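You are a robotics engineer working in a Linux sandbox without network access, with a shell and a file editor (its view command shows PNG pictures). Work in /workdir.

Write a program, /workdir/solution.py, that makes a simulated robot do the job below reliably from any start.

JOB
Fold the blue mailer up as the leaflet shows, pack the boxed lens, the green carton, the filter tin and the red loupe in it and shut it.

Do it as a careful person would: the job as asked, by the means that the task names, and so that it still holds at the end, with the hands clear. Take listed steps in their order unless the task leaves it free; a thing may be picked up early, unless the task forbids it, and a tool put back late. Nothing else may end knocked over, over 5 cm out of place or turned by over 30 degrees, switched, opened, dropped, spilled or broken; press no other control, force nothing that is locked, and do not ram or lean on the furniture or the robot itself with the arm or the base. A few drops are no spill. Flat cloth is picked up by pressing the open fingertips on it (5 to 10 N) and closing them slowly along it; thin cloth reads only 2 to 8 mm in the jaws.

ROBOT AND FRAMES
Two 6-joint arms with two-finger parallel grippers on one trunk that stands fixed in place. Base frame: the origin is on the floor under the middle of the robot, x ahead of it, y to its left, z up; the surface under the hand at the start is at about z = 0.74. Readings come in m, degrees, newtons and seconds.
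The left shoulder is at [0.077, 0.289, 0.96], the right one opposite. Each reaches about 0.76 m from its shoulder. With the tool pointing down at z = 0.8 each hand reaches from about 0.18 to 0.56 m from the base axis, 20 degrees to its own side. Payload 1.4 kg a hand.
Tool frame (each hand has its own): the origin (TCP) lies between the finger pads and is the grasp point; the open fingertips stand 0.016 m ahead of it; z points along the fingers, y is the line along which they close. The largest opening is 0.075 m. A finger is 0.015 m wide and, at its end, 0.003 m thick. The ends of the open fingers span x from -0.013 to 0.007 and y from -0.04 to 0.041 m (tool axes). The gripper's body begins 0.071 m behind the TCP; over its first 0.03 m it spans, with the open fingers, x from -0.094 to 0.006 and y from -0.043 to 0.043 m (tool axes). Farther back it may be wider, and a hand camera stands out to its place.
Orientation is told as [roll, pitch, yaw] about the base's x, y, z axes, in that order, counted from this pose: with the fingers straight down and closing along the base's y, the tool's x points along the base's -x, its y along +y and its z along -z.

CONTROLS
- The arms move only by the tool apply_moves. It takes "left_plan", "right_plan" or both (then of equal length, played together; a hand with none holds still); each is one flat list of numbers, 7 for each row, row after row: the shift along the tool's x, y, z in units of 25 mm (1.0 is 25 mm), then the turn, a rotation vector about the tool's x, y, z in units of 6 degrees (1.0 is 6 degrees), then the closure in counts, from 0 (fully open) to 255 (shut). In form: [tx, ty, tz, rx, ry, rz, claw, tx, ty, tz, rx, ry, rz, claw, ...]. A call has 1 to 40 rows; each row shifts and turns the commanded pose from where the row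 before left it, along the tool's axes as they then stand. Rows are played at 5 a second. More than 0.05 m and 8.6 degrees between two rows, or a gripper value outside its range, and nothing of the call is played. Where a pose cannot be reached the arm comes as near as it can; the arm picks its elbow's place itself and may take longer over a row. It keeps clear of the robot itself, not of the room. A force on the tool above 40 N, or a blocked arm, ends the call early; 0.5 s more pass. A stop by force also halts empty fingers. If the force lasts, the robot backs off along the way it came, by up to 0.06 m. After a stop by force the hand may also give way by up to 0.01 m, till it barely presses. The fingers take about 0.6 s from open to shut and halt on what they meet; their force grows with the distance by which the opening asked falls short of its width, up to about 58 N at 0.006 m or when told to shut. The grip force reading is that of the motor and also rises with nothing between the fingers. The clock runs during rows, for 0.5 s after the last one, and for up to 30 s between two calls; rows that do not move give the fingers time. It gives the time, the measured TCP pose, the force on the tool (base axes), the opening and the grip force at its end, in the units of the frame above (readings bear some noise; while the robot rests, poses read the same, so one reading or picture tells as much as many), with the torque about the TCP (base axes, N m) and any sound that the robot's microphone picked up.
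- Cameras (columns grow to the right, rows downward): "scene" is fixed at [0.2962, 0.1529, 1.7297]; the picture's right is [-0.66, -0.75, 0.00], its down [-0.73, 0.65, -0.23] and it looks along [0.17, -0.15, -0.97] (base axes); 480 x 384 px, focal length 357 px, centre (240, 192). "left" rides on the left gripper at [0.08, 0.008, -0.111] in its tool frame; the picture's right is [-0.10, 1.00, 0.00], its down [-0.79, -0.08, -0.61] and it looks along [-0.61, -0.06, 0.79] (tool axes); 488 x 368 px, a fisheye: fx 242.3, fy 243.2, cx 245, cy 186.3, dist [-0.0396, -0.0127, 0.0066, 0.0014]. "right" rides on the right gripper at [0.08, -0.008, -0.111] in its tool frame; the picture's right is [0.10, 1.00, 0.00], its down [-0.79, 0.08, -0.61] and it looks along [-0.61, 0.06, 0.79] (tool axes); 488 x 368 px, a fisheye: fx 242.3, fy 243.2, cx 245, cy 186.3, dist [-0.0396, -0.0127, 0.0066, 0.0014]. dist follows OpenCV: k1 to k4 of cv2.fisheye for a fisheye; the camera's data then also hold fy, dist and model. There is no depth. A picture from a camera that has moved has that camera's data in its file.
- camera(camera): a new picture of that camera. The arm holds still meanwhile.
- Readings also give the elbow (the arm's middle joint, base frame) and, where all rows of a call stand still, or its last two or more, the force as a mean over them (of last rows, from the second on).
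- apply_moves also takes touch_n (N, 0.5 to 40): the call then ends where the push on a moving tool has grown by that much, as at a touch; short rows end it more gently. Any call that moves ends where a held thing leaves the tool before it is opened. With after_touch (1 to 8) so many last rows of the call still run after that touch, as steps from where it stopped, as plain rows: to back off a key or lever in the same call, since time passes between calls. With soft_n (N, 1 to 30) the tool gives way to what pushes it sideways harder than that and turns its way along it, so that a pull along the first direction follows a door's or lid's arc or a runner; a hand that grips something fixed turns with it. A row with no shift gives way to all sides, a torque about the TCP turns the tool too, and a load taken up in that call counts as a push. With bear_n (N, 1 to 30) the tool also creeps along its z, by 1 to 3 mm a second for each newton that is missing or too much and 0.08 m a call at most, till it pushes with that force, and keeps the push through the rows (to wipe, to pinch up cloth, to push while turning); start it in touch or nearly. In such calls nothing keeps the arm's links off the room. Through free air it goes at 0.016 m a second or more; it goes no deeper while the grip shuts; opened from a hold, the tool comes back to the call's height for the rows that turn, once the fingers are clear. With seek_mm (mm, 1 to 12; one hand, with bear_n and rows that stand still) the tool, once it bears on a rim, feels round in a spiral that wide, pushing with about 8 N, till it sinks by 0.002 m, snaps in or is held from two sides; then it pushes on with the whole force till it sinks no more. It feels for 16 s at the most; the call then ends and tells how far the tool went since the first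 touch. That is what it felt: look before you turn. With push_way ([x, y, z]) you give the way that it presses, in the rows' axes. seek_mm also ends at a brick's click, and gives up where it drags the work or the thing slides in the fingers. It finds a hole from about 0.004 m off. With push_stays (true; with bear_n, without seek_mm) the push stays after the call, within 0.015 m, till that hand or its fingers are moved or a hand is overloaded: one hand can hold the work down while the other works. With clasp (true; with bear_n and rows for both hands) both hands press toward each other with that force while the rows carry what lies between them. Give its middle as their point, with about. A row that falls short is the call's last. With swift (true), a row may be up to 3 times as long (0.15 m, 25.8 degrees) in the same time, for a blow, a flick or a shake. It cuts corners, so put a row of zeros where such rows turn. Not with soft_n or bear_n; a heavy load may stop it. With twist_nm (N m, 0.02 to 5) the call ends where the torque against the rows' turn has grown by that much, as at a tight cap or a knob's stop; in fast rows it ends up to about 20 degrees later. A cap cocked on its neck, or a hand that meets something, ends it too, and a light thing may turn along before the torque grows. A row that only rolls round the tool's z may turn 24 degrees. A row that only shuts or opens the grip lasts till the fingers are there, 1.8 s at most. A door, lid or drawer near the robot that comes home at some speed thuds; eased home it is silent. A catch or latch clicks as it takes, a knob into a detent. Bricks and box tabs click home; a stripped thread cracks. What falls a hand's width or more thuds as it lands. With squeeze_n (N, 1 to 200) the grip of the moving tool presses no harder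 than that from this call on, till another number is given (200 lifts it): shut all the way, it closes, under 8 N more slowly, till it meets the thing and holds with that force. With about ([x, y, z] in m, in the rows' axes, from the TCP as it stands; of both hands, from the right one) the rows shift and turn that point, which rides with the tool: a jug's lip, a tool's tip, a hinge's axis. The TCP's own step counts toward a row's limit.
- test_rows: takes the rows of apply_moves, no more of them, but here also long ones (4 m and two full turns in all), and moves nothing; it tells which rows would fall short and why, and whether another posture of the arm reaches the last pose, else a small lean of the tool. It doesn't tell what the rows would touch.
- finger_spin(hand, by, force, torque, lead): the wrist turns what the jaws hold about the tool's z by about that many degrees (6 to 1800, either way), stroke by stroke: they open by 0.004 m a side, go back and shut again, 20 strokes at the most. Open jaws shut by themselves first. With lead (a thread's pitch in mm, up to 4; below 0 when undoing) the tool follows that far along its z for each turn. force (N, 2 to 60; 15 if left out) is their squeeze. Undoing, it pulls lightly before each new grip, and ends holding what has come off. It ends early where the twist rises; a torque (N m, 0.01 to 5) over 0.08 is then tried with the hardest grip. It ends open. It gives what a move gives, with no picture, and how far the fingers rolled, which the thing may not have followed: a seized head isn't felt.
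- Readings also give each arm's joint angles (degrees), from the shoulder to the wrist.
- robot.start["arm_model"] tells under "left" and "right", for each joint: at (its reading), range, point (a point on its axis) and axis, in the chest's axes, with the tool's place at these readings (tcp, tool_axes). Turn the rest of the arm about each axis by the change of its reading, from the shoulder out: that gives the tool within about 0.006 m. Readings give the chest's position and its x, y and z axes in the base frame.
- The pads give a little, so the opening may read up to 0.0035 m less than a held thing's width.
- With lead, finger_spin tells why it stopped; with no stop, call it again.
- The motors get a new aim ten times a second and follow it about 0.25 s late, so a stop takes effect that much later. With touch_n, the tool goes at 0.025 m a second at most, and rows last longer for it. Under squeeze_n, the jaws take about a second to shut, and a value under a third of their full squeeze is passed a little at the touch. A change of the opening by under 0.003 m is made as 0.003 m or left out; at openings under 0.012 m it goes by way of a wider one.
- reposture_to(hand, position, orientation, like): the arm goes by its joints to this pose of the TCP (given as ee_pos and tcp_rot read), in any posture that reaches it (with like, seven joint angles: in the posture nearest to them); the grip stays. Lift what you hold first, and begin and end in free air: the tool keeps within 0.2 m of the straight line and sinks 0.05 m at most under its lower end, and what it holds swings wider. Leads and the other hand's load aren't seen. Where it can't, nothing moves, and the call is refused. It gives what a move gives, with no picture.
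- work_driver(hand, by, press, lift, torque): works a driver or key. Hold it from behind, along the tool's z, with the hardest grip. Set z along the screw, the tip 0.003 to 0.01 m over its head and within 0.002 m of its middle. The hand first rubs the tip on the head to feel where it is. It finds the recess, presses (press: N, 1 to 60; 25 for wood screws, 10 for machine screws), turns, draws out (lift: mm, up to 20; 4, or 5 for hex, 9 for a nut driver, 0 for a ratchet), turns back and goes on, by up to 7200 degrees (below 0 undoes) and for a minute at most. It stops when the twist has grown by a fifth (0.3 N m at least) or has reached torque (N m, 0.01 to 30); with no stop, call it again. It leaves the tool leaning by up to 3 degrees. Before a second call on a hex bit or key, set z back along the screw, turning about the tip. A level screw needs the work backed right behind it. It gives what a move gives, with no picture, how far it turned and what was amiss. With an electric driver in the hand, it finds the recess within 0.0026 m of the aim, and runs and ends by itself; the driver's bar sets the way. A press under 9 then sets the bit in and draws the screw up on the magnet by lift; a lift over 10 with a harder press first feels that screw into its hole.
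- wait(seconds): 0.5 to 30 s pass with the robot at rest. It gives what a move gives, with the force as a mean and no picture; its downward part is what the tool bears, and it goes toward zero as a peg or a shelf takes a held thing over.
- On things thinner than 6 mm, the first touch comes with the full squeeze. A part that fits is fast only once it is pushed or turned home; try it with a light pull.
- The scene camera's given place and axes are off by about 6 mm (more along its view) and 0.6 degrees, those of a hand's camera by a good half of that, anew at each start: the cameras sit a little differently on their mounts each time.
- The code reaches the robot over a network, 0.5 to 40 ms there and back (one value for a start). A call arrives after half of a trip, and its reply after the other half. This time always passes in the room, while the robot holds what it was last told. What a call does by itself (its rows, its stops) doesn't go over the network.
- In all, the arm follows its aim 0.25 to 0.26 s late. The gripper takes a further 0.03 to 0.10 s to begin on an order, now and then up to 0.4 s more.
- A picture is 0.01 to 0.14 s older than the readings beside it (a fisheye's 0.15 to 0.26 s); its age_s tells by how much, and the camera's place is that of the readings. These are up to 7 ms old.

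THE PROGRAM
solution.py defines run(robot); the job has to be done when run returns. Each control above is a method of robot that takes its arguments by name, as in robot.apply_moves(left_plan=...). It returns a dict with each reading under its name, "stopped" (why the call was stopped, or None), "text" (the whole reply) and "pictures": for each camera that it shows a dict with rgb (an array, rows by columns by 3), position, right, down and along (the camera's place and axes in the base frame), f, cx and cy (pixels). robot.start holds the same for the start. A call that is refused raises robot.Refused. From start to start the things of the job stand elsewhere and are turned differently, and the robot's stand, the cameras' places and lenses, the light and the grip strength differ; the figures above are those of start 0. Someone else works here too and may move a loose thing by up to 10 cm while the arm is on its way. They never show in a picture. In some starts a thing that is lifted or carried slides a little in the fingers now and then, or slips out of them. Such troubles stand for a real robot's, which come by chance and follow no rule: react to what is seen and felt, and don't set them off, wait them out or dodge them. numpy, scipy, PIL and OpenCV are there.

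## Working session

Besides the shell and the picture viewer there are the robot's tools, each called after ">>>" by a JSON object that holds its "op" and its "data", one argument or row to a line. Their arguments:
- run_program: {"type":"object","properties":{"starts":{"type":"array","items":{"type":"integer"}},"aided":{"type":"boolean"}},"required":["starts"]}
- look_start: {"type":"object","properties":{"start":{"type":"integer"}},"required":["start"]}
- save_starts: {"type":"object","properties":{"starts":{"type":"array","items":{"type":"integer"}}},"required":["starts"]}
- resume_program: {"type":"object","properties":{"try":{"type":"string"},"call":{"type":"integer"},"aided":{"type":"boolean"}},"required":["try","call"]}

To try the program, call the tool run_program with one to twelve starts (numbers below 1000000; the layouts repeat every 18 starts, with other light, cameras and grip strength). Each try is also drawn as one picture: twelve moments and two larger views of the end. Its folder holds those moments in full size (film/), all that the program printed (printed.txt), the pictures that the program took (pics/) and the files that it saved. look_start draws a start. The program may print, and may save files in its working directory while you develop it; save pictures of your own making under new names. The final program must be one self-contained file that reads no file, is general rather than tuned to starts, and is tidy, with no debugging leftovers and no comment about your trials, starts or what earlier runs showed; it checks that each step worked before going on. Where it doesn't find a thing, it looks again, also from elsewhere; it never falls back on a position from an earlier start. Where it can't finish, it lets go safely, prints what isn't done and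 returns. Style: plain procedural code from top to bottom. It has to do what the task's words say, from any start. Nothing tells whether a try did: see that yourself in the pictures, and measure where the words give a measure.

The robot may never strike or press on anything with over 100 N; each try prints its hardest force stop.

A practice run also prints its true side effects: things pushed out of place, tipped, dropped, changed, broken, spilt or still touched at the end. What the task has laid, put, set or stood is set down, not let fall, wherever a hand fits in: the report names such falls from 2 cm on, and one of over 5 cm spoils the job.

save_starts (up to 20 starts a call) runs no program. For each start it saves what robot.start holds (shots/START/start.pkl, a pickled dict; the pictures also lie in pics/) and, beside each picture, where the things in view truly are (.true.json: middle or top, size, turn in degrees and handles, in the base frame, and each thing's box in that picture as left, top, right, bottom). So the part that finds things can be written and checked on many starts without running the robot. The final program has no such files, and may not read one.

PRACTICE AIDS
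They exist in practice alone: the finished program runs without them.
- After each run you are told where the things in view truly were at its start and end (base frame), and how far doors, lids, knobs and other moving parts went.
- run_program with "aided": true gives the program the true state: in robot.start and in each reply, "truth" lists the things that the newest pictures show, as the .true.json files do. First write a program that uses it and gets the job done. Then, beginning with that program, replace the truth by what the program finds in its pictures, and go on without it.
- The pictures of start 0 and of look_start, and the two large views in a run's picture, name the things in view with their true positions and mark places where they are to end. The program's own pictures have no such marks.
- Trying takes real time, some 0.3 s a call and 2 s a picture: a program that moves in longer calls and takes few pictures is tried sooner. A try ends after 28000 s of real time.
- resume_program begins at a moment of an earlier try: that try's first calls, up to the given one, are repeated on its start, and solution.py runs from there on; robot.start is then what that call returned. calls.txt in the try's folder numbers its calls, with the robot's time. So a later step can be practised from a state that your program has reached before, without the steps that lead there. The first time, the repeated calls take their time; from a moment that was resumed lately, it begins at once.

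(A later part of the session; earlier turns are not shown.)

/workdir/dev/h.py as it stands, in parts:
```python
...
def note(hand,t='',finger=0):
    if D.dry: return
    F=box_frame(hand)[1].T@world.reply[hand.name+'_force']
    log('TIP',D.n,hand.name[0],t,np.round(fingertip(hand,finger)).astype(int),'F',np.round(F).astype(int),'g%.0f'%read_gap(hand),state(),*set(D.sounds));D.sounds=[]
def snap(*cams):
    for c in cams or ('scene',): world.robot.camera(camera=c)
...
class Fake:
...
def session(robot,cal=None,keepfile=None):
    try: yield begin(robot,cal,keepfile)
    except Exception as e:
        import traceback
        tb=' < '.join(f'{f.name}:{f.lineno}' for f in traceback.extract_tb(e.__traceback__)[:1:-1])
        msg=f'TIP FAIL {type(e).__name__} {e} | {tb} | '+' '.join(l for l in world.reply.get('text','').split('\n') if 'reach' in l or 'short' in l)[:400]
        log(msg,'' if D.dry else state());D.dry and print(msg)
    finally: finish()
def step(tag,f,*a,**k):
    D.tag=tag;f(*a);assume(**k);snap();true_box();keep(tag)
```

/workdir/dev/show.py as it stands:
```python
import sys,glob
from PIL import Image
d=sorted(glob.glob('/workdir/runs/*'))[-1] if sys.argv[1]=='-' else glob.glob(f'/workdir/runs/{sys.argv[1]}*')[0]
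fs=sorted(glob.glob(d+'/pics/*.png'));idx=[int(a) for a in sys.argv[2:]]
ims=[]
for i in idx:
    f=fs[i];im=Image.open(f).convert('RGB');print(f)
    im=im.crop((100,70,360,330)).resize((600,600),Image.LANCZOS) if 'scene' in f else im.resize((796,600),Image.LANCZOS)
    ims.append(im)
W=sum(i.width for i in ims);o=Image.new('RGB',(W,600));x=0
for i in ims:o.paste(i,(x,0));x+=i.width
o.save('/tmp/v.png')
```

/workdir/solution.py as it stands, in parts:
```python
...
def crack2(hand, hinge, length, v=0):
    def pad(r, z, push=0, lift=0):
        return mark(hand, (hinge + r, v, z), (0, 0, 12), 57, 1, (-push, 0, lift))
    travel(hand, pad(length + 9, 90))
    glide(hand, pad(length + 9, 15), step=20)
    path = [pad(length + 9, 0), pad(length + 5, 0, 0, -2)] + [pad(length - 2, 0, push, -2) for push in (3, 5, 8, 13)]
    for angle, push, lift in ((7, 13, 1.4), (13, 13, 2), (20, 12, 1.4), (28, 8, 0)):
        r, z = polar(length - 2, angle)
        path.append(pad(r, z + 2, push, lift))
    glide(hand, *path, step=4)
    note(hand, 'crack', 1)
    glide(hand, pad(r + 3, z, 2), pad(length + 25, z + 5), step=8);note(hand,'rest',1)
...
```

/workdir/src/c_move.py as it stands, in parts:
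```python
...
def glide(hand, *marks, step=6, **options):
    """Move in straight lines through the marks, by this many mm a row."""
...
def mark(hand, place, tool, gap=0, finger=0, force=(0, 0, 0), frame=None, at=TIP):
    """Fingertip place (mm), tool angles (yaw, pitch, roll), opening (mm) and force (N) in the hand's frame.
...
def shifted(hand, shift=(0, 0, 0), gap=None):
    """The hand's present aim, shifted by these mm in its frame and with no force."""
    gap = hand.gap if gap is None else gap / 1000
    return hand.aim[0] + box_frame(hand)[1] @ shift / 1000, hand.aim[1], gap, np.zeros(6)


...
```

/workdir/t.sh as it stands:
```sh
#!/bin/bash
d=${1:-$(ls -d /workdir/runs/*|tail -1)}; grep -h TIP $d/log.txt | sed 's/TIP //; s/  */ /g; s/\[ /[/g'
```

```bash
cd /workdir; cat src/f_fold.py; cat src/b_blank.py
```

```text
# ---------------------------------------------------------------- folding

def hold(hand, u, v, tool, push=0, load=20, z=1, aside=0):
    """Press the card down with the shut fingertips."""
    travel(hand, mark(hand, (u - aside, v, z + 30), tool))
    glide(hand, mark(hand, (u, v, z), tool), mark(hand, (u, v, z), tool, force=(-push, 0, -load)))


def let_go(hand, shift=(0, 0, 90)):
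    glide(hand, shifted(hand, (0, 0, 3)))
    glide(hand, shifted(hand, shift), step=20)
    rest(hand)


def crack(hand, hinge, length, v=0):
    """Break the crease of a flap that lies flat: push on its edge with a pad and lift it by friction."""
    def pad(r, z, push=0, lift=0):
        return mark(hand, (hinge + r, v, z), (0, 0, 12), 57, 1, (-push, 0, lift))

    travel(hand, pad(length + 9, 90))
    glide(hand, pad(length + 9, 15), step=20)
    path = [pad(length + 9, 0), pad(length + 5, 0, 0, -2)] + [pad(length - 2, 0, push, -2) for push in (3, 5, 8, 13)]
    for angle, push, lift in ((7, 13, 1.4), (13, 13, 2), (22, 13, 1.4), (36, 13, -1.5), (50, 12.4, -3.5)):
        r, z = polar(length - 2, angle)
        path.append(pad(r, z + 2, push, lift))
    glide(hand, *path, step=4)
    note(hand, 'crack', 1)
    glide(hand, pad(r + 3, z, 2), pad(length + 25, z + 5), step=8)
    glide(hand, pad(length + 25, 80), step=20)


def swing(hand, hinge, v, stations, pitch=15):
    """Push a flap round with the shut fingertips. A station: radius, angle, the hand's roll, force."""
    marks = []
    for radius, angle, roll, force in stations:
        cos, sin = polar(1, angle)
        marks.append(mark(hand, (hinge + radius * cos, v, radius * sin + 1.5), (0, pitch, roll),
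                          force=(-force * sin, 0, force * cos)))
    glide(hand, *marks)
    note(hand, stations[-1][:2])


def raise_flap(hand, hinge, length, v):
    """Get under a cracked flap and push it past the upright."""
    glide(hand, mark(hand, (hinge + length + 14, v, 30), (0, 15, 40)), step=20)
    r = length - 13
    swing(hand, hinge, v, [(length + 14, 1, 40, 0), (r + 4, 3, 40, 1), (r + 2, 20, 40, 3), (r, 45, 40, 4),
                           (r, 70, 40, 5), (r, 95, 40, 5), (r, 115, 40, 5), (r - 2, 135, 40, 6)])


def leave_flap(hand, hinge, v, radius):
    """Let a flap that is pressed over come back slowly."""
    swing(hand, hinge, v, [(radius, 140, 40, 3), (radius - 2, 115, 40, 0), (radius, 90, 40, 0), (radius + 10, 60, 40, 0)])


def fold_double(hand, hinge, length):
    """Fold a flap right over onto its neighbour, so that it then stays a little past the upright."""
    crack(hand, hinge, length)
    raise_flap(hand, hinge, length, 0)
    r = length - 16
    swing(hand, hinge, 0, [(r, 160, 35, 7), (r, 178, 32, 8), (r, 178, 32, 14)])
    leave_flap(hand, hinge, 0, r)
    let_go(hand)
    let_go(other(hand), (0, 0, 40))


def press_wall(hand, v, force):
    """Press a wall over until its ears stop it, so that it then stays nearly upright."""
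    swing(hand, 59, v, [(43, 150, 40, 12), (43, 150, 42, force)])
    leave_flap(hand, 59, v, 44)


def lift_by_flap(hand, hinge, length, angle):
    """Break the crease of a flat panel: take the flap that stands at its end and lift it."""
    def grip(z, gap, turn=0):
        r, z = rot(Z, turn)[:2, :2] @ [length - 4, z]
        return mark(hand, (hinge + r, 0, z), (0, 10, -0.7 * turn), gap)

    travel(hand, grip(100, 45))
    glide(hand, grip(24, 45), step=12)
    glide(hand, grip(24, 0), grip(24, 0), grip(24, 0), grip(24, 0))
    glide(hand, *(grip(24, 0, turn) for turn in np.linspace(5, angle, 5)))
    note(hand, 'lifted')
    glide(hand, grip(24, 0, angle / 2.5), step=10)
    glide(hand, *[grip(24, 45, angle / 2.5)] * 3, grip(90, 45, angle / 2.5), step=12)


def start_front_wall(hand):
    hold(other(hand), 0, 20, (0, 10, 45), push=4)
    crack(hand, 59, 58, 28)
    world.box["front"] = 25
    rest(hand)
    let_go(other(hand), (0, 0, 40))


def fold_tuck(hand):
    hold(other(hand), -160, 0, (90, 42, 0), push=6)
    fold_double(hand, 232, 51)


def fold_back_wall(hand):
    hold(other(hand), 44, 0, (0, 10, 53))
    lift_by_flap(hand, 59, 173, 42)
    glide(hand, mark(hand, (262, 0, 110), (0, 15, 45)), mark(hand, (262, 0, 20), (0, 15, 45)), step=20)
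    note(hand, 'rest')
    swing(hand, 59, 0, [(200, 4, 45, 0), (160, 7, 48, 0), (155, 25, 50, 1), (140, 42, 50, 1)])
    swing(hand, 59, 0, [(95, 55, 50, 2), (50, 72, 45, 4), (47, 95, 40, 5), (47, 112, 40, 5), (43, 126, 40, 6)])
    world.box["back"] = 132
    let_go(other(hand), (90, 0, 25))
    press_wall(hand, 0, 22)
    world.box["back"] = 82
    let_go(hand, (150, 0, 0))


def fold_front_wall(hand):
    hold(other(hand), 30, -30, (35, 25, -20), push=4, aside=20)
    travel(hand, mark(hand, (131, 40, 60), (0, 15, 40)))
    raise_flap(hand, 59, 58, 40)
    press_wall(hand, 40, 16)
    world.box["front"] = 82
    let_go(hand)
    let_go(other(hand), (-30, 0, 30))


def turn_mailer(hand, x, y):
    """Take the front wall and slide the mailer to this place, with its lid away from the robot."""
    box = world.box
    first = np.array([box["x"], box["y"], wrap(box["yaw"], 90)])
    last = np.array([x, y, first[2] + wrap(-90 - box["yaw"])])

    def grip(z, gap, share=0):
        frame = own_frame(hand, *(first + (last - first) * share))
        return mark(hand, (-62, -28, z), (0, 20, 0), gap, frame=frame)

    travel(hand, grip(100, 45))
    glide(hand, grip(28, 45), step=12)
    glide(hand, *[grip(28, 0)] * 4)
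    glide(hand, *(grip(32, 0, share) for share in np.linspace(0, 1, 19)), grip(28, 0, 1), step=8)
    note(hand, 'carried')
    box.update(x=x, y=y, yaw=-90)
    glide(hand, *[grip(28, 45, 1)] * 3, grip(100, 45, 1), step=12)
    rest(hand)


def turn_ear(hand, end, stations):
    """Lead an ear round its upright crease with the shut fingertips. A station: the ear's angle, the tool's angles."""
    marks = []
    for angle, tool in stations:
        cos, sin = polar(1, angle)
        marks.append(mark(hand, (90 + 38 * cos + 5 * sin, end * (61 - 38 * sin + 5 * cos), 18), tool))
    return marks


def fold_ears(hand):
    hold(other(hand), 35, 3, (82, 42, -12), load=12)
    back = turn_ear(hand, 1, [(-45, (0, 0, 50)), (0, (0, 0, 50)), (30, (0, 0, 50)), (60, (0, 10, 45)), (90, (0, 25, 35)),
                              (120, (0, 40, 25)), (150, (0, 45, 20)), (175, (0, 45, 20))])
    travel(hand, mark(hand, (200, 100, 60), (0, 0, 50)))
    glide(hand, mark(hand, (160, 100, 18), (0, 0, 50)), step=12)
    for m in back: glide(hand, m); note(hand)
    glide(hand, *back[-2:-5:-1], mark(hand, (135, 10, 18), (0, 25, 35)), mark(hand, (150, 0, 90), (0, 25, 35)), step=10)
    note(hand, 'left')
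    world.box["bearL" if hand.side > 0 else "bearR"] = 90
    front = turn_ear(hand, -1, [(-55, (50, 42, 0)), (0, (50, 42, 0)), (30, (45, 42, 0)), (60, (35, 35, 10)), (90, (20, 20, 20)),
                                (120, (10, 14, 25)), (150, (0, 12, 28)), (175, (0, 12, 28))])
    travel(hand, mark(hand, (125, -105, 80), (50, 42, 0)))
    for m in front: glide(hand, m); note(hand)
    glide(hand, *front[-2:-5:-1], mark(hand, (135, -10, 18), (20, 20, 20)), mark(hand, (150, -20, 90), (20, 20, 20)), step=10)
    note(hand, 'left')
    world.box["fearL" if hand.side > 0 else "fearR"] = 90
    rest(hand)
    let_go(other(hand))


# ---------------------------------------------------------------- the mailer

def arc(x, y, radius, first, last, count):
    return [np.add((x, y), polar(radius, angle)) for angle in np.linspace(first, last, count)]


def make_panels():
    """Each panel of the flat blank: its parent, a point and the axis of its crease, its outline (mm).

    The origin is the middle of the base, y points to the lid and x to the right.
    """
    panels = {
        "base": (None, (0, 0), X, [(-93, -59), (93, -59), (93, 59), (-93, 59)]),
        "front": ("base", (0, -59), -X, [(-90, -117), *arc(0, -117, 10.5, 180, 0, 7), (90, -117), (90, -59), (-90, -59)]),
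        "back": ("base", (0, 59), X, [(-90, 59), (90, 59), (90, 117), (-90, 117)]),
        "lid": ("back", (0, 117), X, [(-83, 117), (83, 117), (83, 232), (-83, 232)]),
        "tuck": ("lid", (0, 232), X, [(-78, 232), (78, 232), *arc(58, 263, 20, 0, 90, 5), *arc(-58, 263, 20, 90, 180, 5)]),
    }
    for sign, side in ((1, "R"), (-1, "L")):
        for name, parent, x, outline in (
                ("fear", "front", 90, [(90, -116), (121, -113), (145, -99), (145, -62), (90, -61)]),
                ("bear", "back", 90, [(90, 61), (145, 62), (145, 99), (121, 113), (90, 116)]),
                ("outer", "base", 93, [(93, -59.5), (151.5, -59.5), (151.5, 59.5), (93, 59.5)]),
                ("top", "outer" + side, 151.5, [(151.5, -57), (158, -57), (158, 57), (151.5, 57)]),
                ("inner", "top" + side, 158, [(158, -56), (215, -54), (215, 54), (158, 56)]),
                ("wing", "lid", 82, [(82, 120), (95, 123), (110, 134), (122, 150), (131, 167), (131, 209), (82, 225)])):
            panels[name + side] = (parent, (sign * x, 0), -sign * Y, [(sign * a, b) for a, b in outline][::sign])
    return {name: SimpleNamespace(parent=parent, pivot=np.array([*pivot, 0]) / 1000, axis=axis,
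                                  outline=np.c_[np.array(outline, float), np.zeros(len(outline))] / 1000)
            for name, (parent, pivot, axis, outline) in panels.items()}


PANELS = make_panels()


def panel_poses(box):
    """Axes and origin of each panel in the base frame, for a mailer at this place and with these fold angles."""
    poses = {}
    for name, panel in PANELS.items():
        if panel.parent is None:
            poses[name] = rot(Z, box["yaw"]), np.array([box["x"], box["y"], TABLE + 0.0015])
        else:
            (R, t), fold = poses[panel.parent], rot(panel.axis, box.get(name, 0))
            poses[name] = R @ fold, t + R @ (panel.pivot - fold @ panel.pivot)
    return poses


def card_points(box):
    """Points all over the card."""
    points = []
    for name, (R, t) in panel_poses(box).items():
        outline = PANELS[name].outline
        rim = np.vstack(np.linspace(outline, np.roll(outline, 1, 0), 18))
        points += [(rim * share + outline.mean(0) * (1 - share)) @ R.T + t for share in (1, 0.75, 0.5, 0.25)]
    return np.vstack(points)
```

```bash
cd /workdir; ./t.sh | head -30; sed -i 's/((7, 13, 1.4), (13, 13, 2), (20, 12, 1.4), (28, 8, 0))/((7, 13, 1.4), (13, 13, 2), (22, 13, 1.4), (32, 12, -0.5), (38, 9, -1.5))/' solution.py; cd /tmp && python3 /workdir/solution.py
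```

```text
138 l front [80 -94 90] F [0 0 -1] g0 front=82 back=84 tuck=85 fearR=85 bearR=86 fearL=83 bearL=86 X=390 yaw=-90
141 l crack [203 -1 33] F [7 0 2] g58 topL=17 innerL=15
142 l rest [237 0 33] F [1 2 0] g57 topL=2 innerL=1
143 l under [213 -7 2] F [4 -1 4] g75 
144 l (108, 12) [212 -7 18] F [4 -1 -2] g75 outerL=3 topL=6 innerL=4
145 l (106, 25) [185 -2 53] F [0 0 0] g75 outerL=0 topL=2 innerL=1
146 l (100, 38) [165 -4 70] F [-1 0 -1] g75 
147 l (90, 52) [141 -7 78] F [1 -1 -1] g75 
148 l (80, 66) [116 -7 82] F [0 -2 -1] g75 
149 l (76, 80) [96 -5 83] F [0 -1 0] g75 
150 l (76, 88) [83 -10 84] F [-1 0 -1] g75 
== keep s1 call 151 
152 l (94, 75, (-7, 0, -2)) [74 -17 81] F [0 0 1] g75 
153 l (92, 75, (-10, 0, -3)) [65 -22 80] F [0 -1 0] g75 
154 l (90, 74, (-12, 0, -5)) [61 -27 74] F [0 -1 0] g75 
155 l (84, 70, (-8, 0, -9)) [78 -31 52] F [1 1 1] g75 
156 l (79, 63, (-4, 0, -11)) [82 -23 46] F [1 0 7] g74 front=91 fearL=75
157 l (79, 63, (-3, 0, -14)) [83 -22 46] F [0 -1 12] g74 
158 l (92, 66) [95 -15 62] F [0 0 0] g75 front=82 fearL=65
159 l (130, 50) [130 -9 50] F [1 -1 0] g75 
== keep s2 call 160 
  near ('s1', 'l', 'wingL') (-6, array([116,  95, 120]))
  near ('s1', 'l', 'front') (2, array([ 70, -69,  40]))
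  near ('s2', 'l', 'tuck') (3, array([51, -8, 88]))
```

>>> {"op": "resume_program", "data": {
  "try": "042_start4",
  "call": 131,
  "aided": true
}}

```text
start 4: the program ran to its end; ended at 406 s after 29 calls; force stops 0; side effects: mailer is still touched; mailer left inner is still touched; picture: runs/056_start4/film.png
truly, at the start (base frame, m): blue mailer middle [0.368, 0.029, 0.741], turned -2.0 degrees; boxed lens middle [0.557, 0.261, 0.753], turned -4.0 degrees; blue mailer inside top [0.368, 0.033, 0.743], turned -2.0 degrees; green carton middle [0.381, 0.359, 0.751], turned -169.0 degrees; filter tin middle [0.271, -0.317, 0.75], turned -48.0 degrees; red loupe middle [0.526, -0.381, 0.754], turned -46.0 degrees; blue mailer lid middle [0.374, 0.204, 0.741], turned to -0.0 degrees (shut 90.0, open 0.0); blue mailer back wall middle [0.371, 0.117, 0.741], turned to -0.0 degrees (shut 90.0, open 0.0); blue mailer left lid wing middle [0.271, 0.209, 0.741], turned to 0.0 degrees (shut 90.0, open 0.0); blue mailer front wall middle [0.364, -0.058, 0.741], turned to 0.0 degrees (shut 90.0, open 0.0); blue mailer left back ear middle [0.255, 0.12, 0.741], turned to 0.0 degrees (shut 90.0, open 0.0); blue mailer tuck flap middle [0.377, 0.286, 0.741], turned to -0.0 degrees (shut 90.0, open 0.0); blue mailer right lid wing middle [0.478, 0.201, 0.741], turned to 0.0 degrees (shut 90.0, open 0.0); blue mailer right back ear middle [0.487, 0.111, 0.741], turned to 0.0 degrees (shut 90.0, open 0.0); blue mailer right front ear middle [0.48, -0.062, 0.741], turned to -0.0 degrees (shut 90.0, open 0.0); blue mailer left front ear middle [0.248, -0.053, 0.741], turned to -0.0 degrees (shut 90.0, open 0.0)
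truly, at the end (base frame, m): blue mailer middle [0.39, 0.001, 0.741], turned -90.0 degrees; boxed lens middle [0.557, 0.261, 0.753], turned -4.0 degrees; blue mailer inside top [0.394, 0.001, 0.743], turned -90.0 degrees; green carton middle [0.381, 0.36, 0.751], turned -169.0 degrees; filter tin middle [0.271, -0.317, 0.75], turned -48.0 degrees; red loupe middle [0.526, -0.381, 0.754], turned -46.0 degrees; blue mailer left inner wall middle [0.39, 0.119, 0.799], turned to 37.7 degrees (shut 90.0, open 0.0); blue mailer left wall top middle [0.39, 0.141, 0.778], turned to 68.5 degrees (shut 90.0, open 0.0); blue mailer left front ear middle [0.352, 0.094, 0.773], turned to 83.2 degrees (shut 90.0, open 0.0); blue mailer front wall middle [0.326, 0.001, 0.77], turned to 81.1 degrees (shut 90.0, open 0.0); blue mailer right front ear middle [0.352, -0.091, 0.773], turned to 84.6 degrees (shut 90.0, open 0.0); blue mailer right back ear middle [0.427, -0.091, 0.772], turned to 86.1 degrees (shut 90.0, open 0.0); blue mailer left outer wall middle [0.39, 0.118, 0.758], turned to 34.4 degrees (shut 90.0, open 0.0); blue mailer back wall middle [0.453, 0.001, 0.77], turned to 82.5 degrees (shut 90.0, open 0.0); blue mailer left back ear middle [0.427, 0.093, 0.772], turned to 85.7 degrees (shut 90.0, open 0.0); blue mailer left lid wing middle [0.463, 0.105, 0.857], turned to 1.1 degrees (shut 90.0, open 0.0)
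truly, parts that move: blue mailer lid turns from 90 (shut) to 0 (open) degrees: -0 at the start, -0 to 0.1 on the way, 0.1 at the end; blue mailer back wall turns from 90 (shut) to 0 (open) degrees: -0 at the start, -0 to 83.7 on the way, 82.5 at the end; blue mailer left lid wing turns from 90 (shut) to 0 (open) degrees: 0 at the start, 0 to 1.1 on the way, 1.1 at the end; blue mailer front wall turns from 90 (shut) to 0 (open) degrees: 0 at the start, 0 to 82 on the way, 81.1 at the end; blue mailer left back ear turns from 90 (shut) to 0 (open) degrees: 0 at the start, 0 to 89 on the way, 85.7 at the end; blue mailer tuck flap turns from 90 (shut) to 0 (open) degrees: -0 at the start, -0 to -0 on the way, -0 at the end; blue mailer right lid wing turns from 90 (shut) to 0 (open) degrees: 0 at the start, 0 to 0.9 on the way, 0.9 at the end; blue mailer right back ear turns from 90 (shut) to 0 (open) degrees: 0 at the start, 0 to 86.1 on the way, 86.1 at the end
```

```bash
cd /workdir; ./t.sh
```

```text
138 l front [80 -93 91] F [0 0 0] g0 front=82 back=84 tuck=85 fearR=85 bearR=86 fearL=83 bearL=86 X=390 yaw=-90
141 l crack [194 0 44] F [6 1 4] g58 topL=15 innerL=32
142 l rest [237 -2 40] F [0 0 0] g57 topL=-0 innerL=12
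143 l under [206 -8 4] F [1 0 0] g75 
144 l (108, 12) [201 -7 22] F [1 0 -1] g75 outerL=6 topL=4 innerL=16
145 l (106, 25) [186 -6 49] F [1 -1 -2] g75 outerL=16 topL=8 innerL=21
146 l (100, 38) [172 -5 65] F [2 0 -1] g75 outerL=26 topL=10 innerL=25
147 l (90, 52) [149 -3 76] F [2 -1 0] g75 outerL=43
148 l (80, 66) [120 -2 82] F [2 0 1] g75 outerL=65 topL=7 innerL=20
149 l (76, 80) [100 -5 82] F [1 -1 0] g75 fearL=88 outerL=81 topL=5 innerL=18
150 l (76, 88) [87 -7 84] F [2 -1 0] g75 fearL=90 outerL=90
== keep s1 call 151 
152 l (94, 75, (-7, 0, -2)) [82 -7 81] F [3 0 0] g75 fearL=94 topL=11 innerL=24
153 l (92, 75, (-10, 0, -3)) [78 -8 81] F [4 1 0] g75 fearL=103 outerL=92 topL=14 innerL=26
154 l (90, 74, (-12, 0, -5)) [74 -7 78] F [6 1 2] g75 fearL=107 topL=23 innerL=28
155 l (84, 70, (-8, 0, -9)) [71 -6 73] F [2 1 6] g75 fearL=102 topL=38
156 l (79, 63, (-4, 0, -11)) [74 -5 59] F [0 2 6] g74 fearL=89 bearL=89 outerL=86 topL=76 innerL=36
157 l (79, 63, (-3, 0, -14)) [76 -5 54] F [-4 3 7] g74 topL=73 innerL=54
158 l (92, 66) [89 -7 70] F [0 1 0] g75 fearL=86 outerL=75 topL=57 innerL=33
159 l (130, 50) [128 -9 53] F [0 -2 3] g75 fearL=83 bearL=86 outerL=34 topL=68 innerL=38
== keep s2 call 160 
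```

```bash
cd /workdir; cat runs/053_start4/solution.py; ./t.sh runs/053_start4 | tail -32; echo; cat runs/054_start4/solution.py; ./t.sh runs/054_start4
```

```text
exec(open('/workdir/dev/h.py').read())
def pad(hand,u,z,roll,gap,force=(0,0,0)): return mark(hand,(u,-12,z),(0,45-roll*0.4,roll),gap,1,force)
def roll_side(hand):
    def grip(z, gap, turn=0):
        r, z = rot(Z, turn)[:2, :2] @ [60, z]
        return mark(hand, (93 + r, 0, z), (0, 30, 5 - 0.2 * turn), gap)
    travel(hand, grip(90, 45))
    glide(hand, grip(28, 45), step=12)
    glide(hand, *[grip(28, 0)]*4)
    glide(hand, *(grip(28, 0, turn) for turn in np.linspace(5, 42, 5)))
    note(hand, 'lifted')
    glide(hand, grip(28, 0, 18), step=10)
    glide(hand, *[grip(28, 45, 18)] * 3)
    note(hand,'rest');assume(outerL=15,back=85)
    glide(hand,*[pad(hand,*a) for a in [(168,25,25,70),(163,2,42,75),(147,5,42,75,(-1,0,1)),(140,20,42,75,(-1,0,2)),(126,35,42,75,(-3,0,2)),(110,45,46,75,(-4,0,1)),(101,49,48,75,(-4,0,0)),(101,49,48,60,(-4,0,0))]],mark(hand,(100,16,51),(0,45,25),48,1,(-3,2,0)))
    note(hand,'down',1)
def press(hand):
    def palm(z,gap,f): return mark(hand,(96,16,z),(0,49,0),gap,1,(0,0,-f),at=PALM)
    for a in [(50,42,1),(42,38,2),(33,32,2),(26,24,2),(22,16,2),(20,12,2),(8,12,5),(7,12,12),(7,12,20),(7,12,27),(7,17,27),(7,0,27),(8,13,0),(10,30,0),(60,30,0)]:
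        glide(hand,*[palm(*a)]*2);note(hand,a,1)
        if a==(7,12,27): snap(hand.name)
def run(robot):
  with session(robot,keepfile=('045','walls')) as (L,R):
    step('roll',roll_side,L)
    step('press',press,L)
if __name__=='__main__': run(Fake(4))
167 l lifted [144 -2 58] F [4 1 0] g2 front=82 back=84 tuck=85 fearR=85 bearR=86 fearL=83 bearL=86 outerL=30 topL=8 innerL=61 X=390 yaw=-90
169 l rest [145 0 43] F [0 0 0] g45 outerL=11 innerL=70
170 l down [96 17 53] F [3 -2 1] g48 fearL=90 bearL=90 outerL=90 topL=10 innerL=72
== keep roll call 171 
172 l (50, 42, 1) [100 19 50] F [2 0 1] g42 back=81 outerL=87 topL=12 innerL=107
173 l (42, 38, 2) [100 18 39] F [2 -1 1] g36 outerL=88 topL=14 innerL=121
174 l (33, 32, 2) [97 18 32] F [0 1 2] g31 outerL=90 innerL=129
176 l (26, 24, 2) [98 17 30] F [3 -4 5] g22 topL=29 innerL=127
177 l (22, 16, 2) [97 19 29] F [1 -4 7] g16 topL=42 innerL=124
179 l (20, 12, 2) [96 19 27] F [1 -4 7] g13 topL=51 innerL=122
180 l (8, 12, 5) [98 22 15] F [2 -5 8] g13 topL=53
181 l (7, 12, 12) [98 24 16] F [1 -4 18] g12 
183 l (7, 12, 20) [99 24 17] F [2 -1 23] g12 topL=57 innerL=119 X=392
184 l (7, 12, 27) [103 22 12] F [1 0 25] g12 topL=61 innerL=116
186 l (7, 17, 27) [101 24 12] F [2 -2 26] g17 back=82 topL=71 innerL=100
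187 l (7, 0, 27) [100 26 15] F [-4 0 23] g8 topL=70 innerL=111
188 l (8, 13, 0) [96 22 13] F [1 -2 4] g13 topL=65
189 l (10, 30, 0) [97 22 15] F [2 0 4] g30 topL=55 innerL=104
190 l (60, 30, 0) [105 10 51] F [0 -1 -1] g30 outerL=86 topL=39 innerL=96 X=388 Y=6
== keep press call 191 

exec(open('/workdir/dev/h.py').read())
def press(hand):
    def palm(z,gap,f): return mark(hand,(96,16,z),(0,45,0),gap,1,(0,0,-f),at=PALM)
    for a in [(50,42,1),(42,38,2),(33,32,2),(26,24,2),(22,17,2),(5,17,5),(3,17,15),(3,17,24),(3,17,32),(3,22,32),(3,14,32),(3,0,32),(3,16,32),(3,0,32),(8,13,0),(10,30,0),(50,30,0)]:
        glide(hand,*[palm(*a)]*2)
        p,R=measured_pose(hand);o,A=box_frame(hand)
        note(hand,(a,round(np.degrees(np.arccos(-R[2,2]))),np.round(A.T@(p+R@PALM-o)*1e3).astype(int).tolist(),round(((p+R@[.088,0,-.119])[2]-.74)*1e3)),1)
def run(robot):
  with session(robot,keepfile=('053','roll')) as (L,R):
    step('press',press,L)
if __name__=='__main__': run(Fake(4))
173 l ((50, 42, 1), 46, [77, -43, 107], 82) [99 19 50] F [2 -1 2] g42 front=81 back=79 tuck=85 fearR=85 bearR=86 fearL=89 bearL=89 outerL=86 topL=12 innerL=107 X=390 yaw=-90
174 l ((42, 38, 2), 46, [78, -42, 100], 75) [99 19 43] F [0 1 2] g40 innerL=116
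175 l ((33, 32, 2), 46, [81, -44, 90], 65) [97 18 32] F [-1 0 2] g32 outerL=90 topL=16 innerL=127
177 l ((26, 24, 2), 46, [85, -44, 87], 61) [98 18 29] F [3 -4 6] g24 topL=29 innerL=125
178 l ((22, 17, 2), 46, [86, -43, 85], 59) [97 19 29] F [2 -3 7] g18 topL=38
179 l ((5, 17, 5), 48, [88, -39, 71], 42) [98 25 16] F [2 -2 11] g18 back=81 topL=45 innerL=123
181 l ((3, 17, 15), 48, [87, -38, 68], 40) [97 25 13] F [2 -3 21] g17 topL=49 innerL=121
183 l ((3, 17, 24), 48, [91, -39, 64], 35) [102 24 8] F [0 0 26] g17 topL=54 innerL=117
184 l ((3, 17, 32), 48, [92, -39, 63], 35) [103 24 8] F [0 -1 26] g17 topL=56 innerL=115
185 l ((3, 22, 32), 48, [87, -40, 63], 34) [101 24 8] F [2 -1 26] g22 topL=67 innerL=100
186 l ((3, 14, 32), 49, [91, -38, 66], 36) [100 27 12] F [0 2 25] g12 front=82 back=82 topL=70 innerL=107
187 l ((3, 0, 32), 48, [94, -38, 66], 37) [99 27 11] F [-3 0 24] g9 innerL=111
188 l ((3, 16, 32), 48, [90, -39, 62], 33) [101 25 8] F [2 -2 27] g17 topL=74 innerL=97
189 l ((3, 0, 32), 49, [93, -37, 66], 36) [99 28 12] F [-4 3 24] g9 topL=70 innerL=110
190 l ((8, 13, 0), 45, [88, -43, 68], 43) [95 19 10] F [0 -1 -1] g13 topL=57 innerL=118 X=388
191 l ((10, 30, 0), 45, [81, -45, 69], 45) [96 16 10] F [0 0 0] g30 topL=49 innerL=109
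192 l ((50, 30, 0), 43, [84, -50, 105], 83) [99 10 45] F [0 -1 -2] g28 outerL=88 topL=41 innerL=102 Y=3
== keep press call 193 innerL=100
```

```bash
cd /workdir; cat > solution.py <<'E'
exec(open('/workdir/dev/h.py').read())
def pad(hand,u,z,roll,gap,force=(0,0,0)): return mark(hand,(u,-8,z),(0,45-roll*0.4,roll),gap,1,force)
def s2(hand):
    for a in [(94,75,42,75,(-7,0,-2)),(92,75,42,75,(-10,0,-3)),(90,74,42,75,(-12,0,-5)),(84,70,42,75,(-8,0,-9)),(79,63,42,75,(-4,0,-9))]:
        glide(hand,*[pad(hand,*a)]*2);note(hand,a[:2]+a[4:],1)
def s3(R):
    t=(82,42,-10)
    glide(R,shifted(R,(0,0,3)));glide(R,mark(R,(35,0,75),t),mark(R,(35,-85,75),t),mark(R,(35,-85,45),t),step=12);note(R,'off')
    for f in (1,3,5,7): glide(R,*[mark(R,(35,-63,45),t,force=(0,f,0))]*2);note(R,f)
    snap('left')
def s4(hand):
    for a in [(79,61,42,75,(-4,0,-11)),(79,60,42,75,(-5,0,-14))]:
        glide(hand,*[pad(hand,*a)]*2);note(hand,a[:2]+a[4:],1)
def run(robot):
  with session(robot,keepfile=('056','s1')) as (L,R):
    step('s2',s2,L)
    step('s3',s3,R)
    step('s4',s4,L)
if __name__=='__main__': run(Fake(4))
E
cd /tmp && python3 /workdir/solution.py
```

```text
  near ('s2', 'l', 'tuck') (4, array([51, -8, 88]))
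  near ('s3', 'r', 'tuck') (-5, array([25,  0,  1]))
  near ('s4', 'l', 'tuck') (2, array([51, -8, 86]))
```

>>> {"op": "resume_program", "data": {
  "try": "056_start4",
  "call": 151,
  "aided": true
}}

```text
start 4: the program ran to its end; ended at 415 s after 18 calls; force stops 0; side effects: mailer front is still touched; mailer left inner is still touched; mailer flap is still touched; picture: runs/057_start4/film.png
truly, at the start (base frame, m): blue mailer middle [0.368, 0.029, 0.741], turned -2.0 degrees; boxed lens middle [0.557, 0.261, 0.753], turned -4.0 degrees; blue mailer inside top [0.368, 0.033, 0.743], turned -2.0 degrees; green carton middle [0.381, 0.359, 0.751], turned -169.0 degrees; filter tin middle [0.271, -0.317, 0.75], turned -48.0 degrees; red loupe middle [0.526, -0.381, 0.754], turned -46.0 degrees; blue mailer lid middle [0.374, 0.204, 0.741], turned to -0.0 degrees (shut 90.0, open 0.0); blue mailer back wall middle [0.371, 0.117, 0.741], turned to -0.0 degrees (shut 90.0, open 0.0); blue mailer left lid wing middle [0.271, 0.209, 0.741], turned to 0.0 degrees (shut 90.0, open 0.0); blue mailer front wall middle [0.364, -0.058, 0.741], turned to 0.0 degrees (shut 90.0, open 0.0); blue mailer left back ear middle [0.255, 0.12, 0.741], turned to 0.0 degrees (shut 90.0, open 0.0); blue mailer tuck flap middle [0.377, 0.286, 0.741], turned to -0.0 degrees (shut 90.0, open 0.0); blue mailer right lid wing middle [0.478, 0.201, 0.741], turned to 0.0 degrees (shut 90.0, open 0.0); blue mailer right back ear middle [0.487, 0.111, 0.741], turned to 0.0 degrees (shut 90.0, open 0.0); blue mailer right front ear middle [0.48, -0.062, 0.741], turned to -0.0 degrees (shut 90.0, open 0.0); blue mailer left front ear middle [0.248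, -0.053, 0.741], turned to -0.0 degrees (shut 90.0, open 0.0)
truly, at the end (base frame, m): blue mailer middle [0.411, 0.008, 0.741], turned -76.0 degrees; boxed lens middle [0.557, 0.261, 0.753], turned -4.0 degrees; blue mailer inside top [0.415, 0.009, 0.743], turned -76.0 degrees; green carton middle [0.381, 0.36, 0.751], turned -169.0 degrees; filter tin middle [0.271, -0.317, 0.75], turned -48.0 degrees; red loupe middle [0.526, -0.381, 0.754], turned -46.0 degrees; blue mailer left inner wall middle [0.395, 0.071, 0.787], turned to 40.3 degrees (shut 90.0, open 0.0); blue mailer left wall top middle [0.388, 0.099, 0.8], turned to 82.0 degrees (shut 90.0, open 0.0); blue mailer front wall middle [0.354, -0.006, 0.77], turned to 91.4 degrees (shut 90.0, open 0.0); blue mailer left outer wall middle [0.388, 0.1, 0.771], turned to 86.3 degrees (shut 90.0, open 0.0); blue mailer left front ear middle [0.358, 0.088, 0.769], turned to 89.4 degrees (shut 90.0, open 0.0); blue mailer right front ear middle [0.402, -0.089, 0.769], turned to 84.6 degrees (shut 90.0, open 0.0); blue mailer left back ear middle [0.424, 0.104, 0.772], turned to 88.9 degrees (shut 90.0, open 0.0); blue mailer left lid wing middle [0.456, 0.126, 0.857], turned to 1.1 degrees (shut 90.0, open 0.0); blue mailer lid middle [0.481, 0.025, 0.856], turned to -0.3 degrees (shut 90.0, open 0.0); blue mailer back wall middle [0.471, 0.023, 0.77], turned to 83.6 degrees (shut 90.0, open 0.0)
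truly, parts that move: blue mailer lid turns from 90 (shut) to 0 (open) degrees: -0 at the start, -0.3 to 0.1 on the way, -0.3 at the end; blue mailer back wall turns from 90 (shut) to 0 (open) degrees: -0 at the start, -0 to 83.7 on the way, 83.6 at the end; blue mailer left lid wing turns from 90 (shut) to 0 (open) degrees: 0 at the start, 0 to 1.1 on the way, 1.1 at the end; blue mailer front wall turns from 90 (shut) to 0 (open) degrees: 0 at the start, 0 to 91.4 on the way, 91.4 at the end; blue mailer left back ear turns from 90 (shut) to 0 (open) degrees: 0 at the start, 0 to 89.1 on the way, 88.9 at the end; blue mailer tuck flap turns from 90 (shut) to 0 (open) degrees: -0 at the start, -0 to -0 on the way, -0 at the end; blue mailer right lid wing turns from 90 (shut) to 0 (open) degrees: 0 at the start, 0 to 0.9 on the way, 0.9 at the end; blue mailer right back ear turns from 90 (shut) to 0 (open) degrees: 0 at the start, 0 to 86.1 on the way, 86.1 at the end
```

```bash
cd /workdir; ./t.sh; python3 dev/show.py - -3 -2 -1
```

```text
153 l (94, 75, (-7, 0, -2)) [81 -7 83] F [2 0 2] g75 front=81 back=83 tuck=85 fearR=85 bearR=86 fearL=95 bearL=86 outerL=91 topL=10 innerL=22 X=390 yaw=-90
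154 l (92, 75, (-10, 0, -3)) [78 -8 81] F [4 0 0] g75 fearL=102 topL=14 innerL=26
155 l (90, 74, (-12, 0, -5)) [74 -7 78] F [4 1 1] g75 fearL=107 outerL=93 topL=22 innerL=27
156 l (84, 70, (-8, 0, -9)) [72 -7 74] F [2 1 5] g75 fearL=102 topL=35 innerL=29
157 l (79, 63, (-4, 0, -9)) [73 -5 60] F [0 2 4] g75 fearL=90 bearL=89 outerL=88 topL=75
== keep s2 call 158 
160 r off [37 -88 42] F [1 0 0] g0 topL=80
161 r 1 [35 -64 43] F [0 -1 -1] g0 front=87 outerL=86 topL=83 innerL=26
162 r 3 [36 -59 45] F [0 -1 0] g0 front=91
163 r 5 [38 -50 47] F [0 -2 0] g0 X=397 Y=3 yaw=-85
164 r 7 [36 -35 55] F [1 -2 0] g0 X=408 Y=6 yaw=-78
== keep s3 call 166 
167 l (79, 61, (-4, 0, -11)) [75 -7 58] F [-2 3 6] g74 innerL=32 X=411 Y=8 yaw=-76
168 l (79, 60, (-5, 0, -14)) [76 -7 55] F [-2 3 7] g74 innerL=40
== keep s4 call 169 
/workdir/runs/057_start4/pics/207_left.png
/workdir/runs/057_start4/pics/208_scene.png
/workdir/runs/057_start4/pics/211_scene.png
```

View /tmp/v.png

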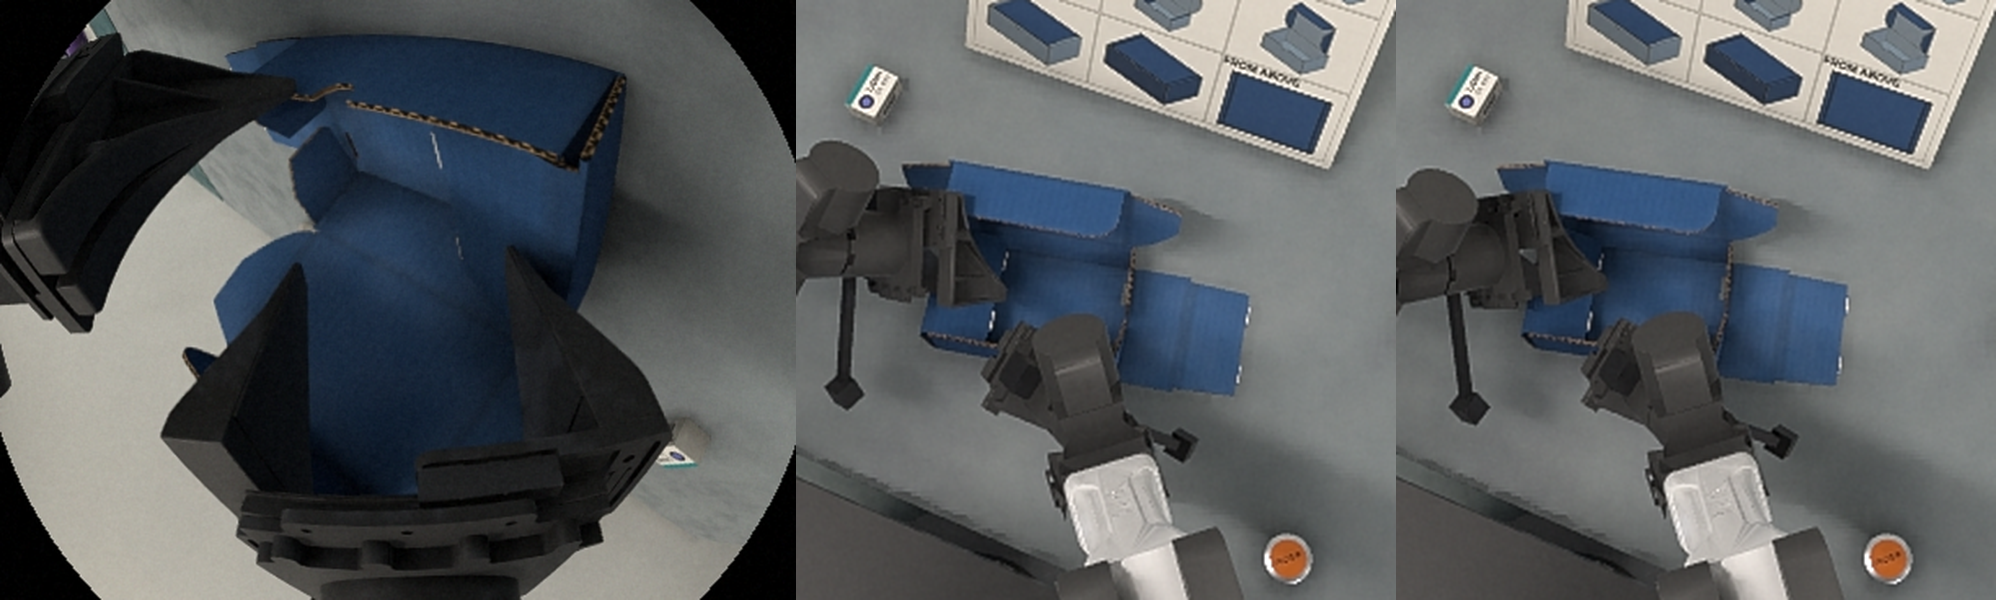

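```bash
cd /workdir; cat > solution.py <<'E'
exec(open('/workdir/dev/h.py').read())
def pad(hand,u,z,roll,gap,force=(0,0,0)): return mark(hand,(u,-8,z),(0,45-roll*0.4,roll),gap,1,force)
def s3(R):
    t=(82,42,-10)
    glide(R,shifted(R,(0,0,3)));glide(R,mark(R,(35,0,75),t),mark(R,(35,-85,75),t),mark(R,(35,-85,45),t),step=12);note(R,'off')
    glide(R,*[mark(R,(35,-63,45),t,force=(0,2,0))]*2);note(R)
def s4(hand):
    for a in [(79,61,42,75,(-4,0,-11)),(86,64,42,75,(-2,0,0)),(99,62,42,75),(101,49,42,70,(-3,0,0)),(101,49,42,55,(-3,0,0))]:
        glide(hand,*[pad(hand,*a)]*2);note(hand,a[:2]+a[4:],1)
    glide(hand,mark(hand,(100,16,51),(0,45,25),48,1,(-2,2,0)));note(hand,'down',1)
def press(hand):
    def palm(z,gap,f): return mark(hand,(96,16,z),(0,45,0),gap,1,(0,0,-f),at=PALM)
    for a in [(50,42,1),(42,38,2),(33,32,2),(26,24,2),(22,17,2),(22,12,2),(22,0,2),(22,0,10),(22,30,0)]:
        glide(hand,*[palm(*a)]*3);note(hand,a,1)
def run(robot):
  with session(robot,keepfile=('057','s2')) as (L,R):
    step('s3',s3,R)
    step('s4',s4,L)
    step('press',press,L)
if __name__=='__main__': run(Fake(4))
E
cd /tmp && python3 /workdir/solution.py
```

```text
  near ('s3', 'r', 'tuck') (-4, array([25,  0,  1]))
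  near ('s4', 'l', 'tuck') (4, array([51, -8, 86]))
  near ('press', 'l', 'topL') (-3, array([80, 16, 33]))
  near ('press', 'l', 'innerL') (-7, array([84, 16, 26]))
```

>>> {"op": "resume_program", "data": {
  "try": "057_start4",
  "call": 158,
  "aided": true
}}

```text
start 4: the program ran to its end; ended at 431 s after 20 calls; force stops 0; side effects: mailer front is still touched; mailer left inner is still touched; picture: runs/058_start4/film.png
truly, at the start (base frame, m): blue mailer middle [0.368, 0.029, 0.741], turned -2.0 degrees; boxed lens middle [0.557, 0.261, 0.753], turned -4.0 degrees; blue mailer inside top [0.368, 0.033, 0.743], turned -2.0 degrees; green carton middle [0.381, 0.359, 0.751], turned -169.0 degrees; filter tin middle [0.271, -0.317, 0.75], turned -48.0 degrees; red loupe middle [0.526, -0.381, 0.754], turned -46.0 degrees; blue mailer lid middle [0.374, 0.204, 0.741], turned to -0.0 degrees (shut 90.0, open 0.0); blue mailer back wall middle [0.371, 0.117, 0.741], turned to -0.0 degrees (shut 90.0, open 0.0); blue mailer left lid wing middle [0.271, 0.209, 0.741], turned to 0.0 degrees (shut 90.0, open 0.0); blue mailer front wall middle [0.364, -0.058, 0.741], turned to 0.0 degrees (shut 90.0, open 0.0); blue mailer left back ear middle [0.255, 0.12, 0.741], turned to 0.0 degrees (shut 90.0, open 0.0); blue mailer tuck flap middle [0.377, 0.286, 0.741], turned to -0.0 degrees (shut 90.0, open 0.0); blue mailer right lid wing middle [0.478, 0.201, 0.741], turned to 0.0 degrees (shut 90.0, open 0.0); blue mailer right back ear middle [0.487, 0.111, 0.741], turned to 0.0 degrees (shut 90.0, open 0.0); blue mailer right front ear middle [0.48, -0.062, 0.741], turned to -0.0 degrees (shut 90.0, open 0.0); blue mailer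 left front ear middle [0.248, -0.053, 0.741], turned to -0.0 degrees (shut 90.0, open 0.0)
truly, at the end (base frame, m): blue mailer middle [0.393, 0.0, 0.742], turned -89.0 degrees; boxed lens middle [0.557, 0.261, 0.753], turned -4.0 degrees; blue mailer inside top [0.397, 0.0, 0.743], turned -89.0 degrees; green carton middle [0.381, 0.36, 0.751], turned -169.0 degrees; filter tin middle [0.271, -0.317, 0.75], turned -48.0 degrees; red loupe middle [0.526, -0.381, 0.754], turned -46.0 degrees; blue mailer left inner wall middle [0.391, 0.068, 0.803], turned to 22.0 degrees (shut 90.0, open 0.0); blue mailer front wall middle [0.334, -0.001, 0.77], turned to 89.6 degrees (shut 90.0, open 0.0); blue mailer left back ear middle [0.429, 0.092, 0.773], turned to 88.5 degrees (shut 90.0, open 0.0); blue mailer left wall top middle [0.391, 0.099, 0.8], turned to 73.5 degrees (shut 90.0, open 0.0); blue mailer left lid wing middle [0.472, 0.105, 0.856], turned to 1.1 degrees (shut 90.0, open 0.0); blue mailer right front ear middle [0.362, -0.093, 0.769], turned to 84.6 degrees (shut 90.0, open 0.0); blue mailer left outer wall middle [0.391, 0.098, 0.77], turned to 81.0 degrees (shut 90.0, open 0.0); blue mailer lid middle [0.474, 0.002, 0.855], turned to -1.7 degrees (shut 90.0, open 0.0); blue mailer back wall middle [0.457, 0.002, 0.77], turned to 79.7 degrees (shut 90.0, open 0.0); blue mailer left front ear middle [0.358, 0.09, 0.769], turned to 88.9 degrees (shut 90.0, open 0.0)
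truly, parts that move: blue mailer lid turns from 90 (shut) to 0 (open) degrees: -0 at the start, -3.3 to 0.1 on the way, -1.7 at the end; blue mailer back wall turns from 90 (shut) to 0 (open) degrees: -0 at the start, -0 to 83.4 on the way, 79.7 at the end; blue mailer left lid wing turns from 90 (shut) to 0 (open) degrees: 0 at the start, 0 to 1.1 on the way, 1.1 at the end; blue mailer front wall turns from 90 (shut) to 0 (open) degrees: 0 at the start, 0 to 91.4 on the way, 89.6 at the end; blue mailer left back ear turns from 90 (shut) to 0 (open) degrees: 0 at the start, 0 to 103.3 on the way, 88.5 at the end; blue mailer tuck flap turns from 90 (shut) to 0 (open) degrees: -0 at the start, -0 to 85.3 on the way, 85.3 at the end; blue mailer right lid wing turns from 90 (shut) to 0 (open) degrees: 0 at the start, 0 to 0 on the way, 0 at the end; blue mailer right back ear turns from 90 (shut) to 0 (open) degrees: 0 at the start, 0 to 86.1 on the way, 86.1 at the end
```

```bash
cd /workdir; ./t.sh
```

```text
161 r off [36 -88 42] F [0 0 1] g0 front=82 back=83 tuck=85 fearR=85 bearR=86 fearL=89 bearL=89 outerL=86 topL=81 innerL=28 X=390 yaw=-90
162 r [35 -60 45] F [0 -2 0] g0 front=91 topL=83 innerL=26
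== keep s3 call 163 
164 l (79, 61, (-4, 0, -11)) [74 -5 57] F [-1 2 6] g74 innerL=31
165 l (86, 64, (-2, 0, 0)) [79 -7 71] F [0 0 1] g75 outerL=83 topL=63 innerL=18
166 l (99, 62) [95 -6 70] F [0 1 2] g75 bearL=86 outerL=67 topL=71
167 l (101, 49, (-3, 0, 0)) [86 -7 63] F [0 -1 4] g72 bearL=90 outerL=73 topL=84 innerL=21
168 l (101, 49, (-3, 0, 0)) [84 -6 64] F [0 0 3] g54 bearL=86 outerL=72
169 l down [91 33 70] F [1 -1 2] g48 front=89 outerL=70 topL=69 innerL=19 X=392
== keep s4 call 170 
171 l (50, 42, 1) [88 32 65] F [0 -1 4] g42 back=78 bearL=90 outerL=80 topL=72 innerL=26
172 l (42, 38, 2) [87 38 65] F [0 -1 8] g39 
173 l (33, 32, 2) [82 45 65] F [0 -1 9] g32 lid=-2 bearL=91
174 l (26, 24, 2) [76 50 65] F [-1 -1 8] g24 bearL=94 outerL=82
175 l (22, 17, 2) [71 51 64] F [-2 -1 9] g16 bearL=98 outerL=84 innerL=28
176 l (22, 12, 2) [69 52 64] F [-2 1 7] g12 bearL=100
177 l (22, 0, 2) [70 51 63] F [0 0 6] g0 back=80 bearL=103 outerL=87 topL=70 innerL=30
FAIL Trouble the left arm was stopped: stopped in row 5 (left hand): the arm was blocked (hand on something outside); the commanded pose is now the measured one | send:86 < send:82 < glide:99 < press:14 < step:129 | bearL=89 outerL=81 topL=73 innerL=22
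```

```bash
cd /workdir; python3 - <<'E'
s=open('solution.py').read()
s=s.replace("(86,64,42,75,(-2,0,0)),(99,62,42,75),(101,49,42,70,(-3,0,0)),(101,49,42,55,(-3,0,0))]","(86,66,42,75),(120,70,42,75),(150,45,42,75),(145,20,42,75),(126,30,42,75,(-2,0,1)),(110,40,46,75,(-3,0,1)),(101,44,48,75,(-3,0,0)),(101,44,42,55,(-3,0,0))]")
s=s.replace("(100,16,51)","(100,16,46)").replace("'057','s2'","'058','s3'").replace("    step('s3',s3,R)\n","").replace("(50,42,1)","(47,42,1)")
open('solution.py','w').write(s)
E
cd /tmp && python3 /workdir/solution.py
```

```text
  near ('s4', 'l', 'tuck') (4, array([51, -8, 86]))
  near ('press', 'l', 'topL') (-5, array([80, 16, 33]))
  near ('press', 'l', 'outerL') (-5, array([82, 16, 29]))
  near ('press', 'l', 'innerL') (-9, array([81, 16, 22]))
```

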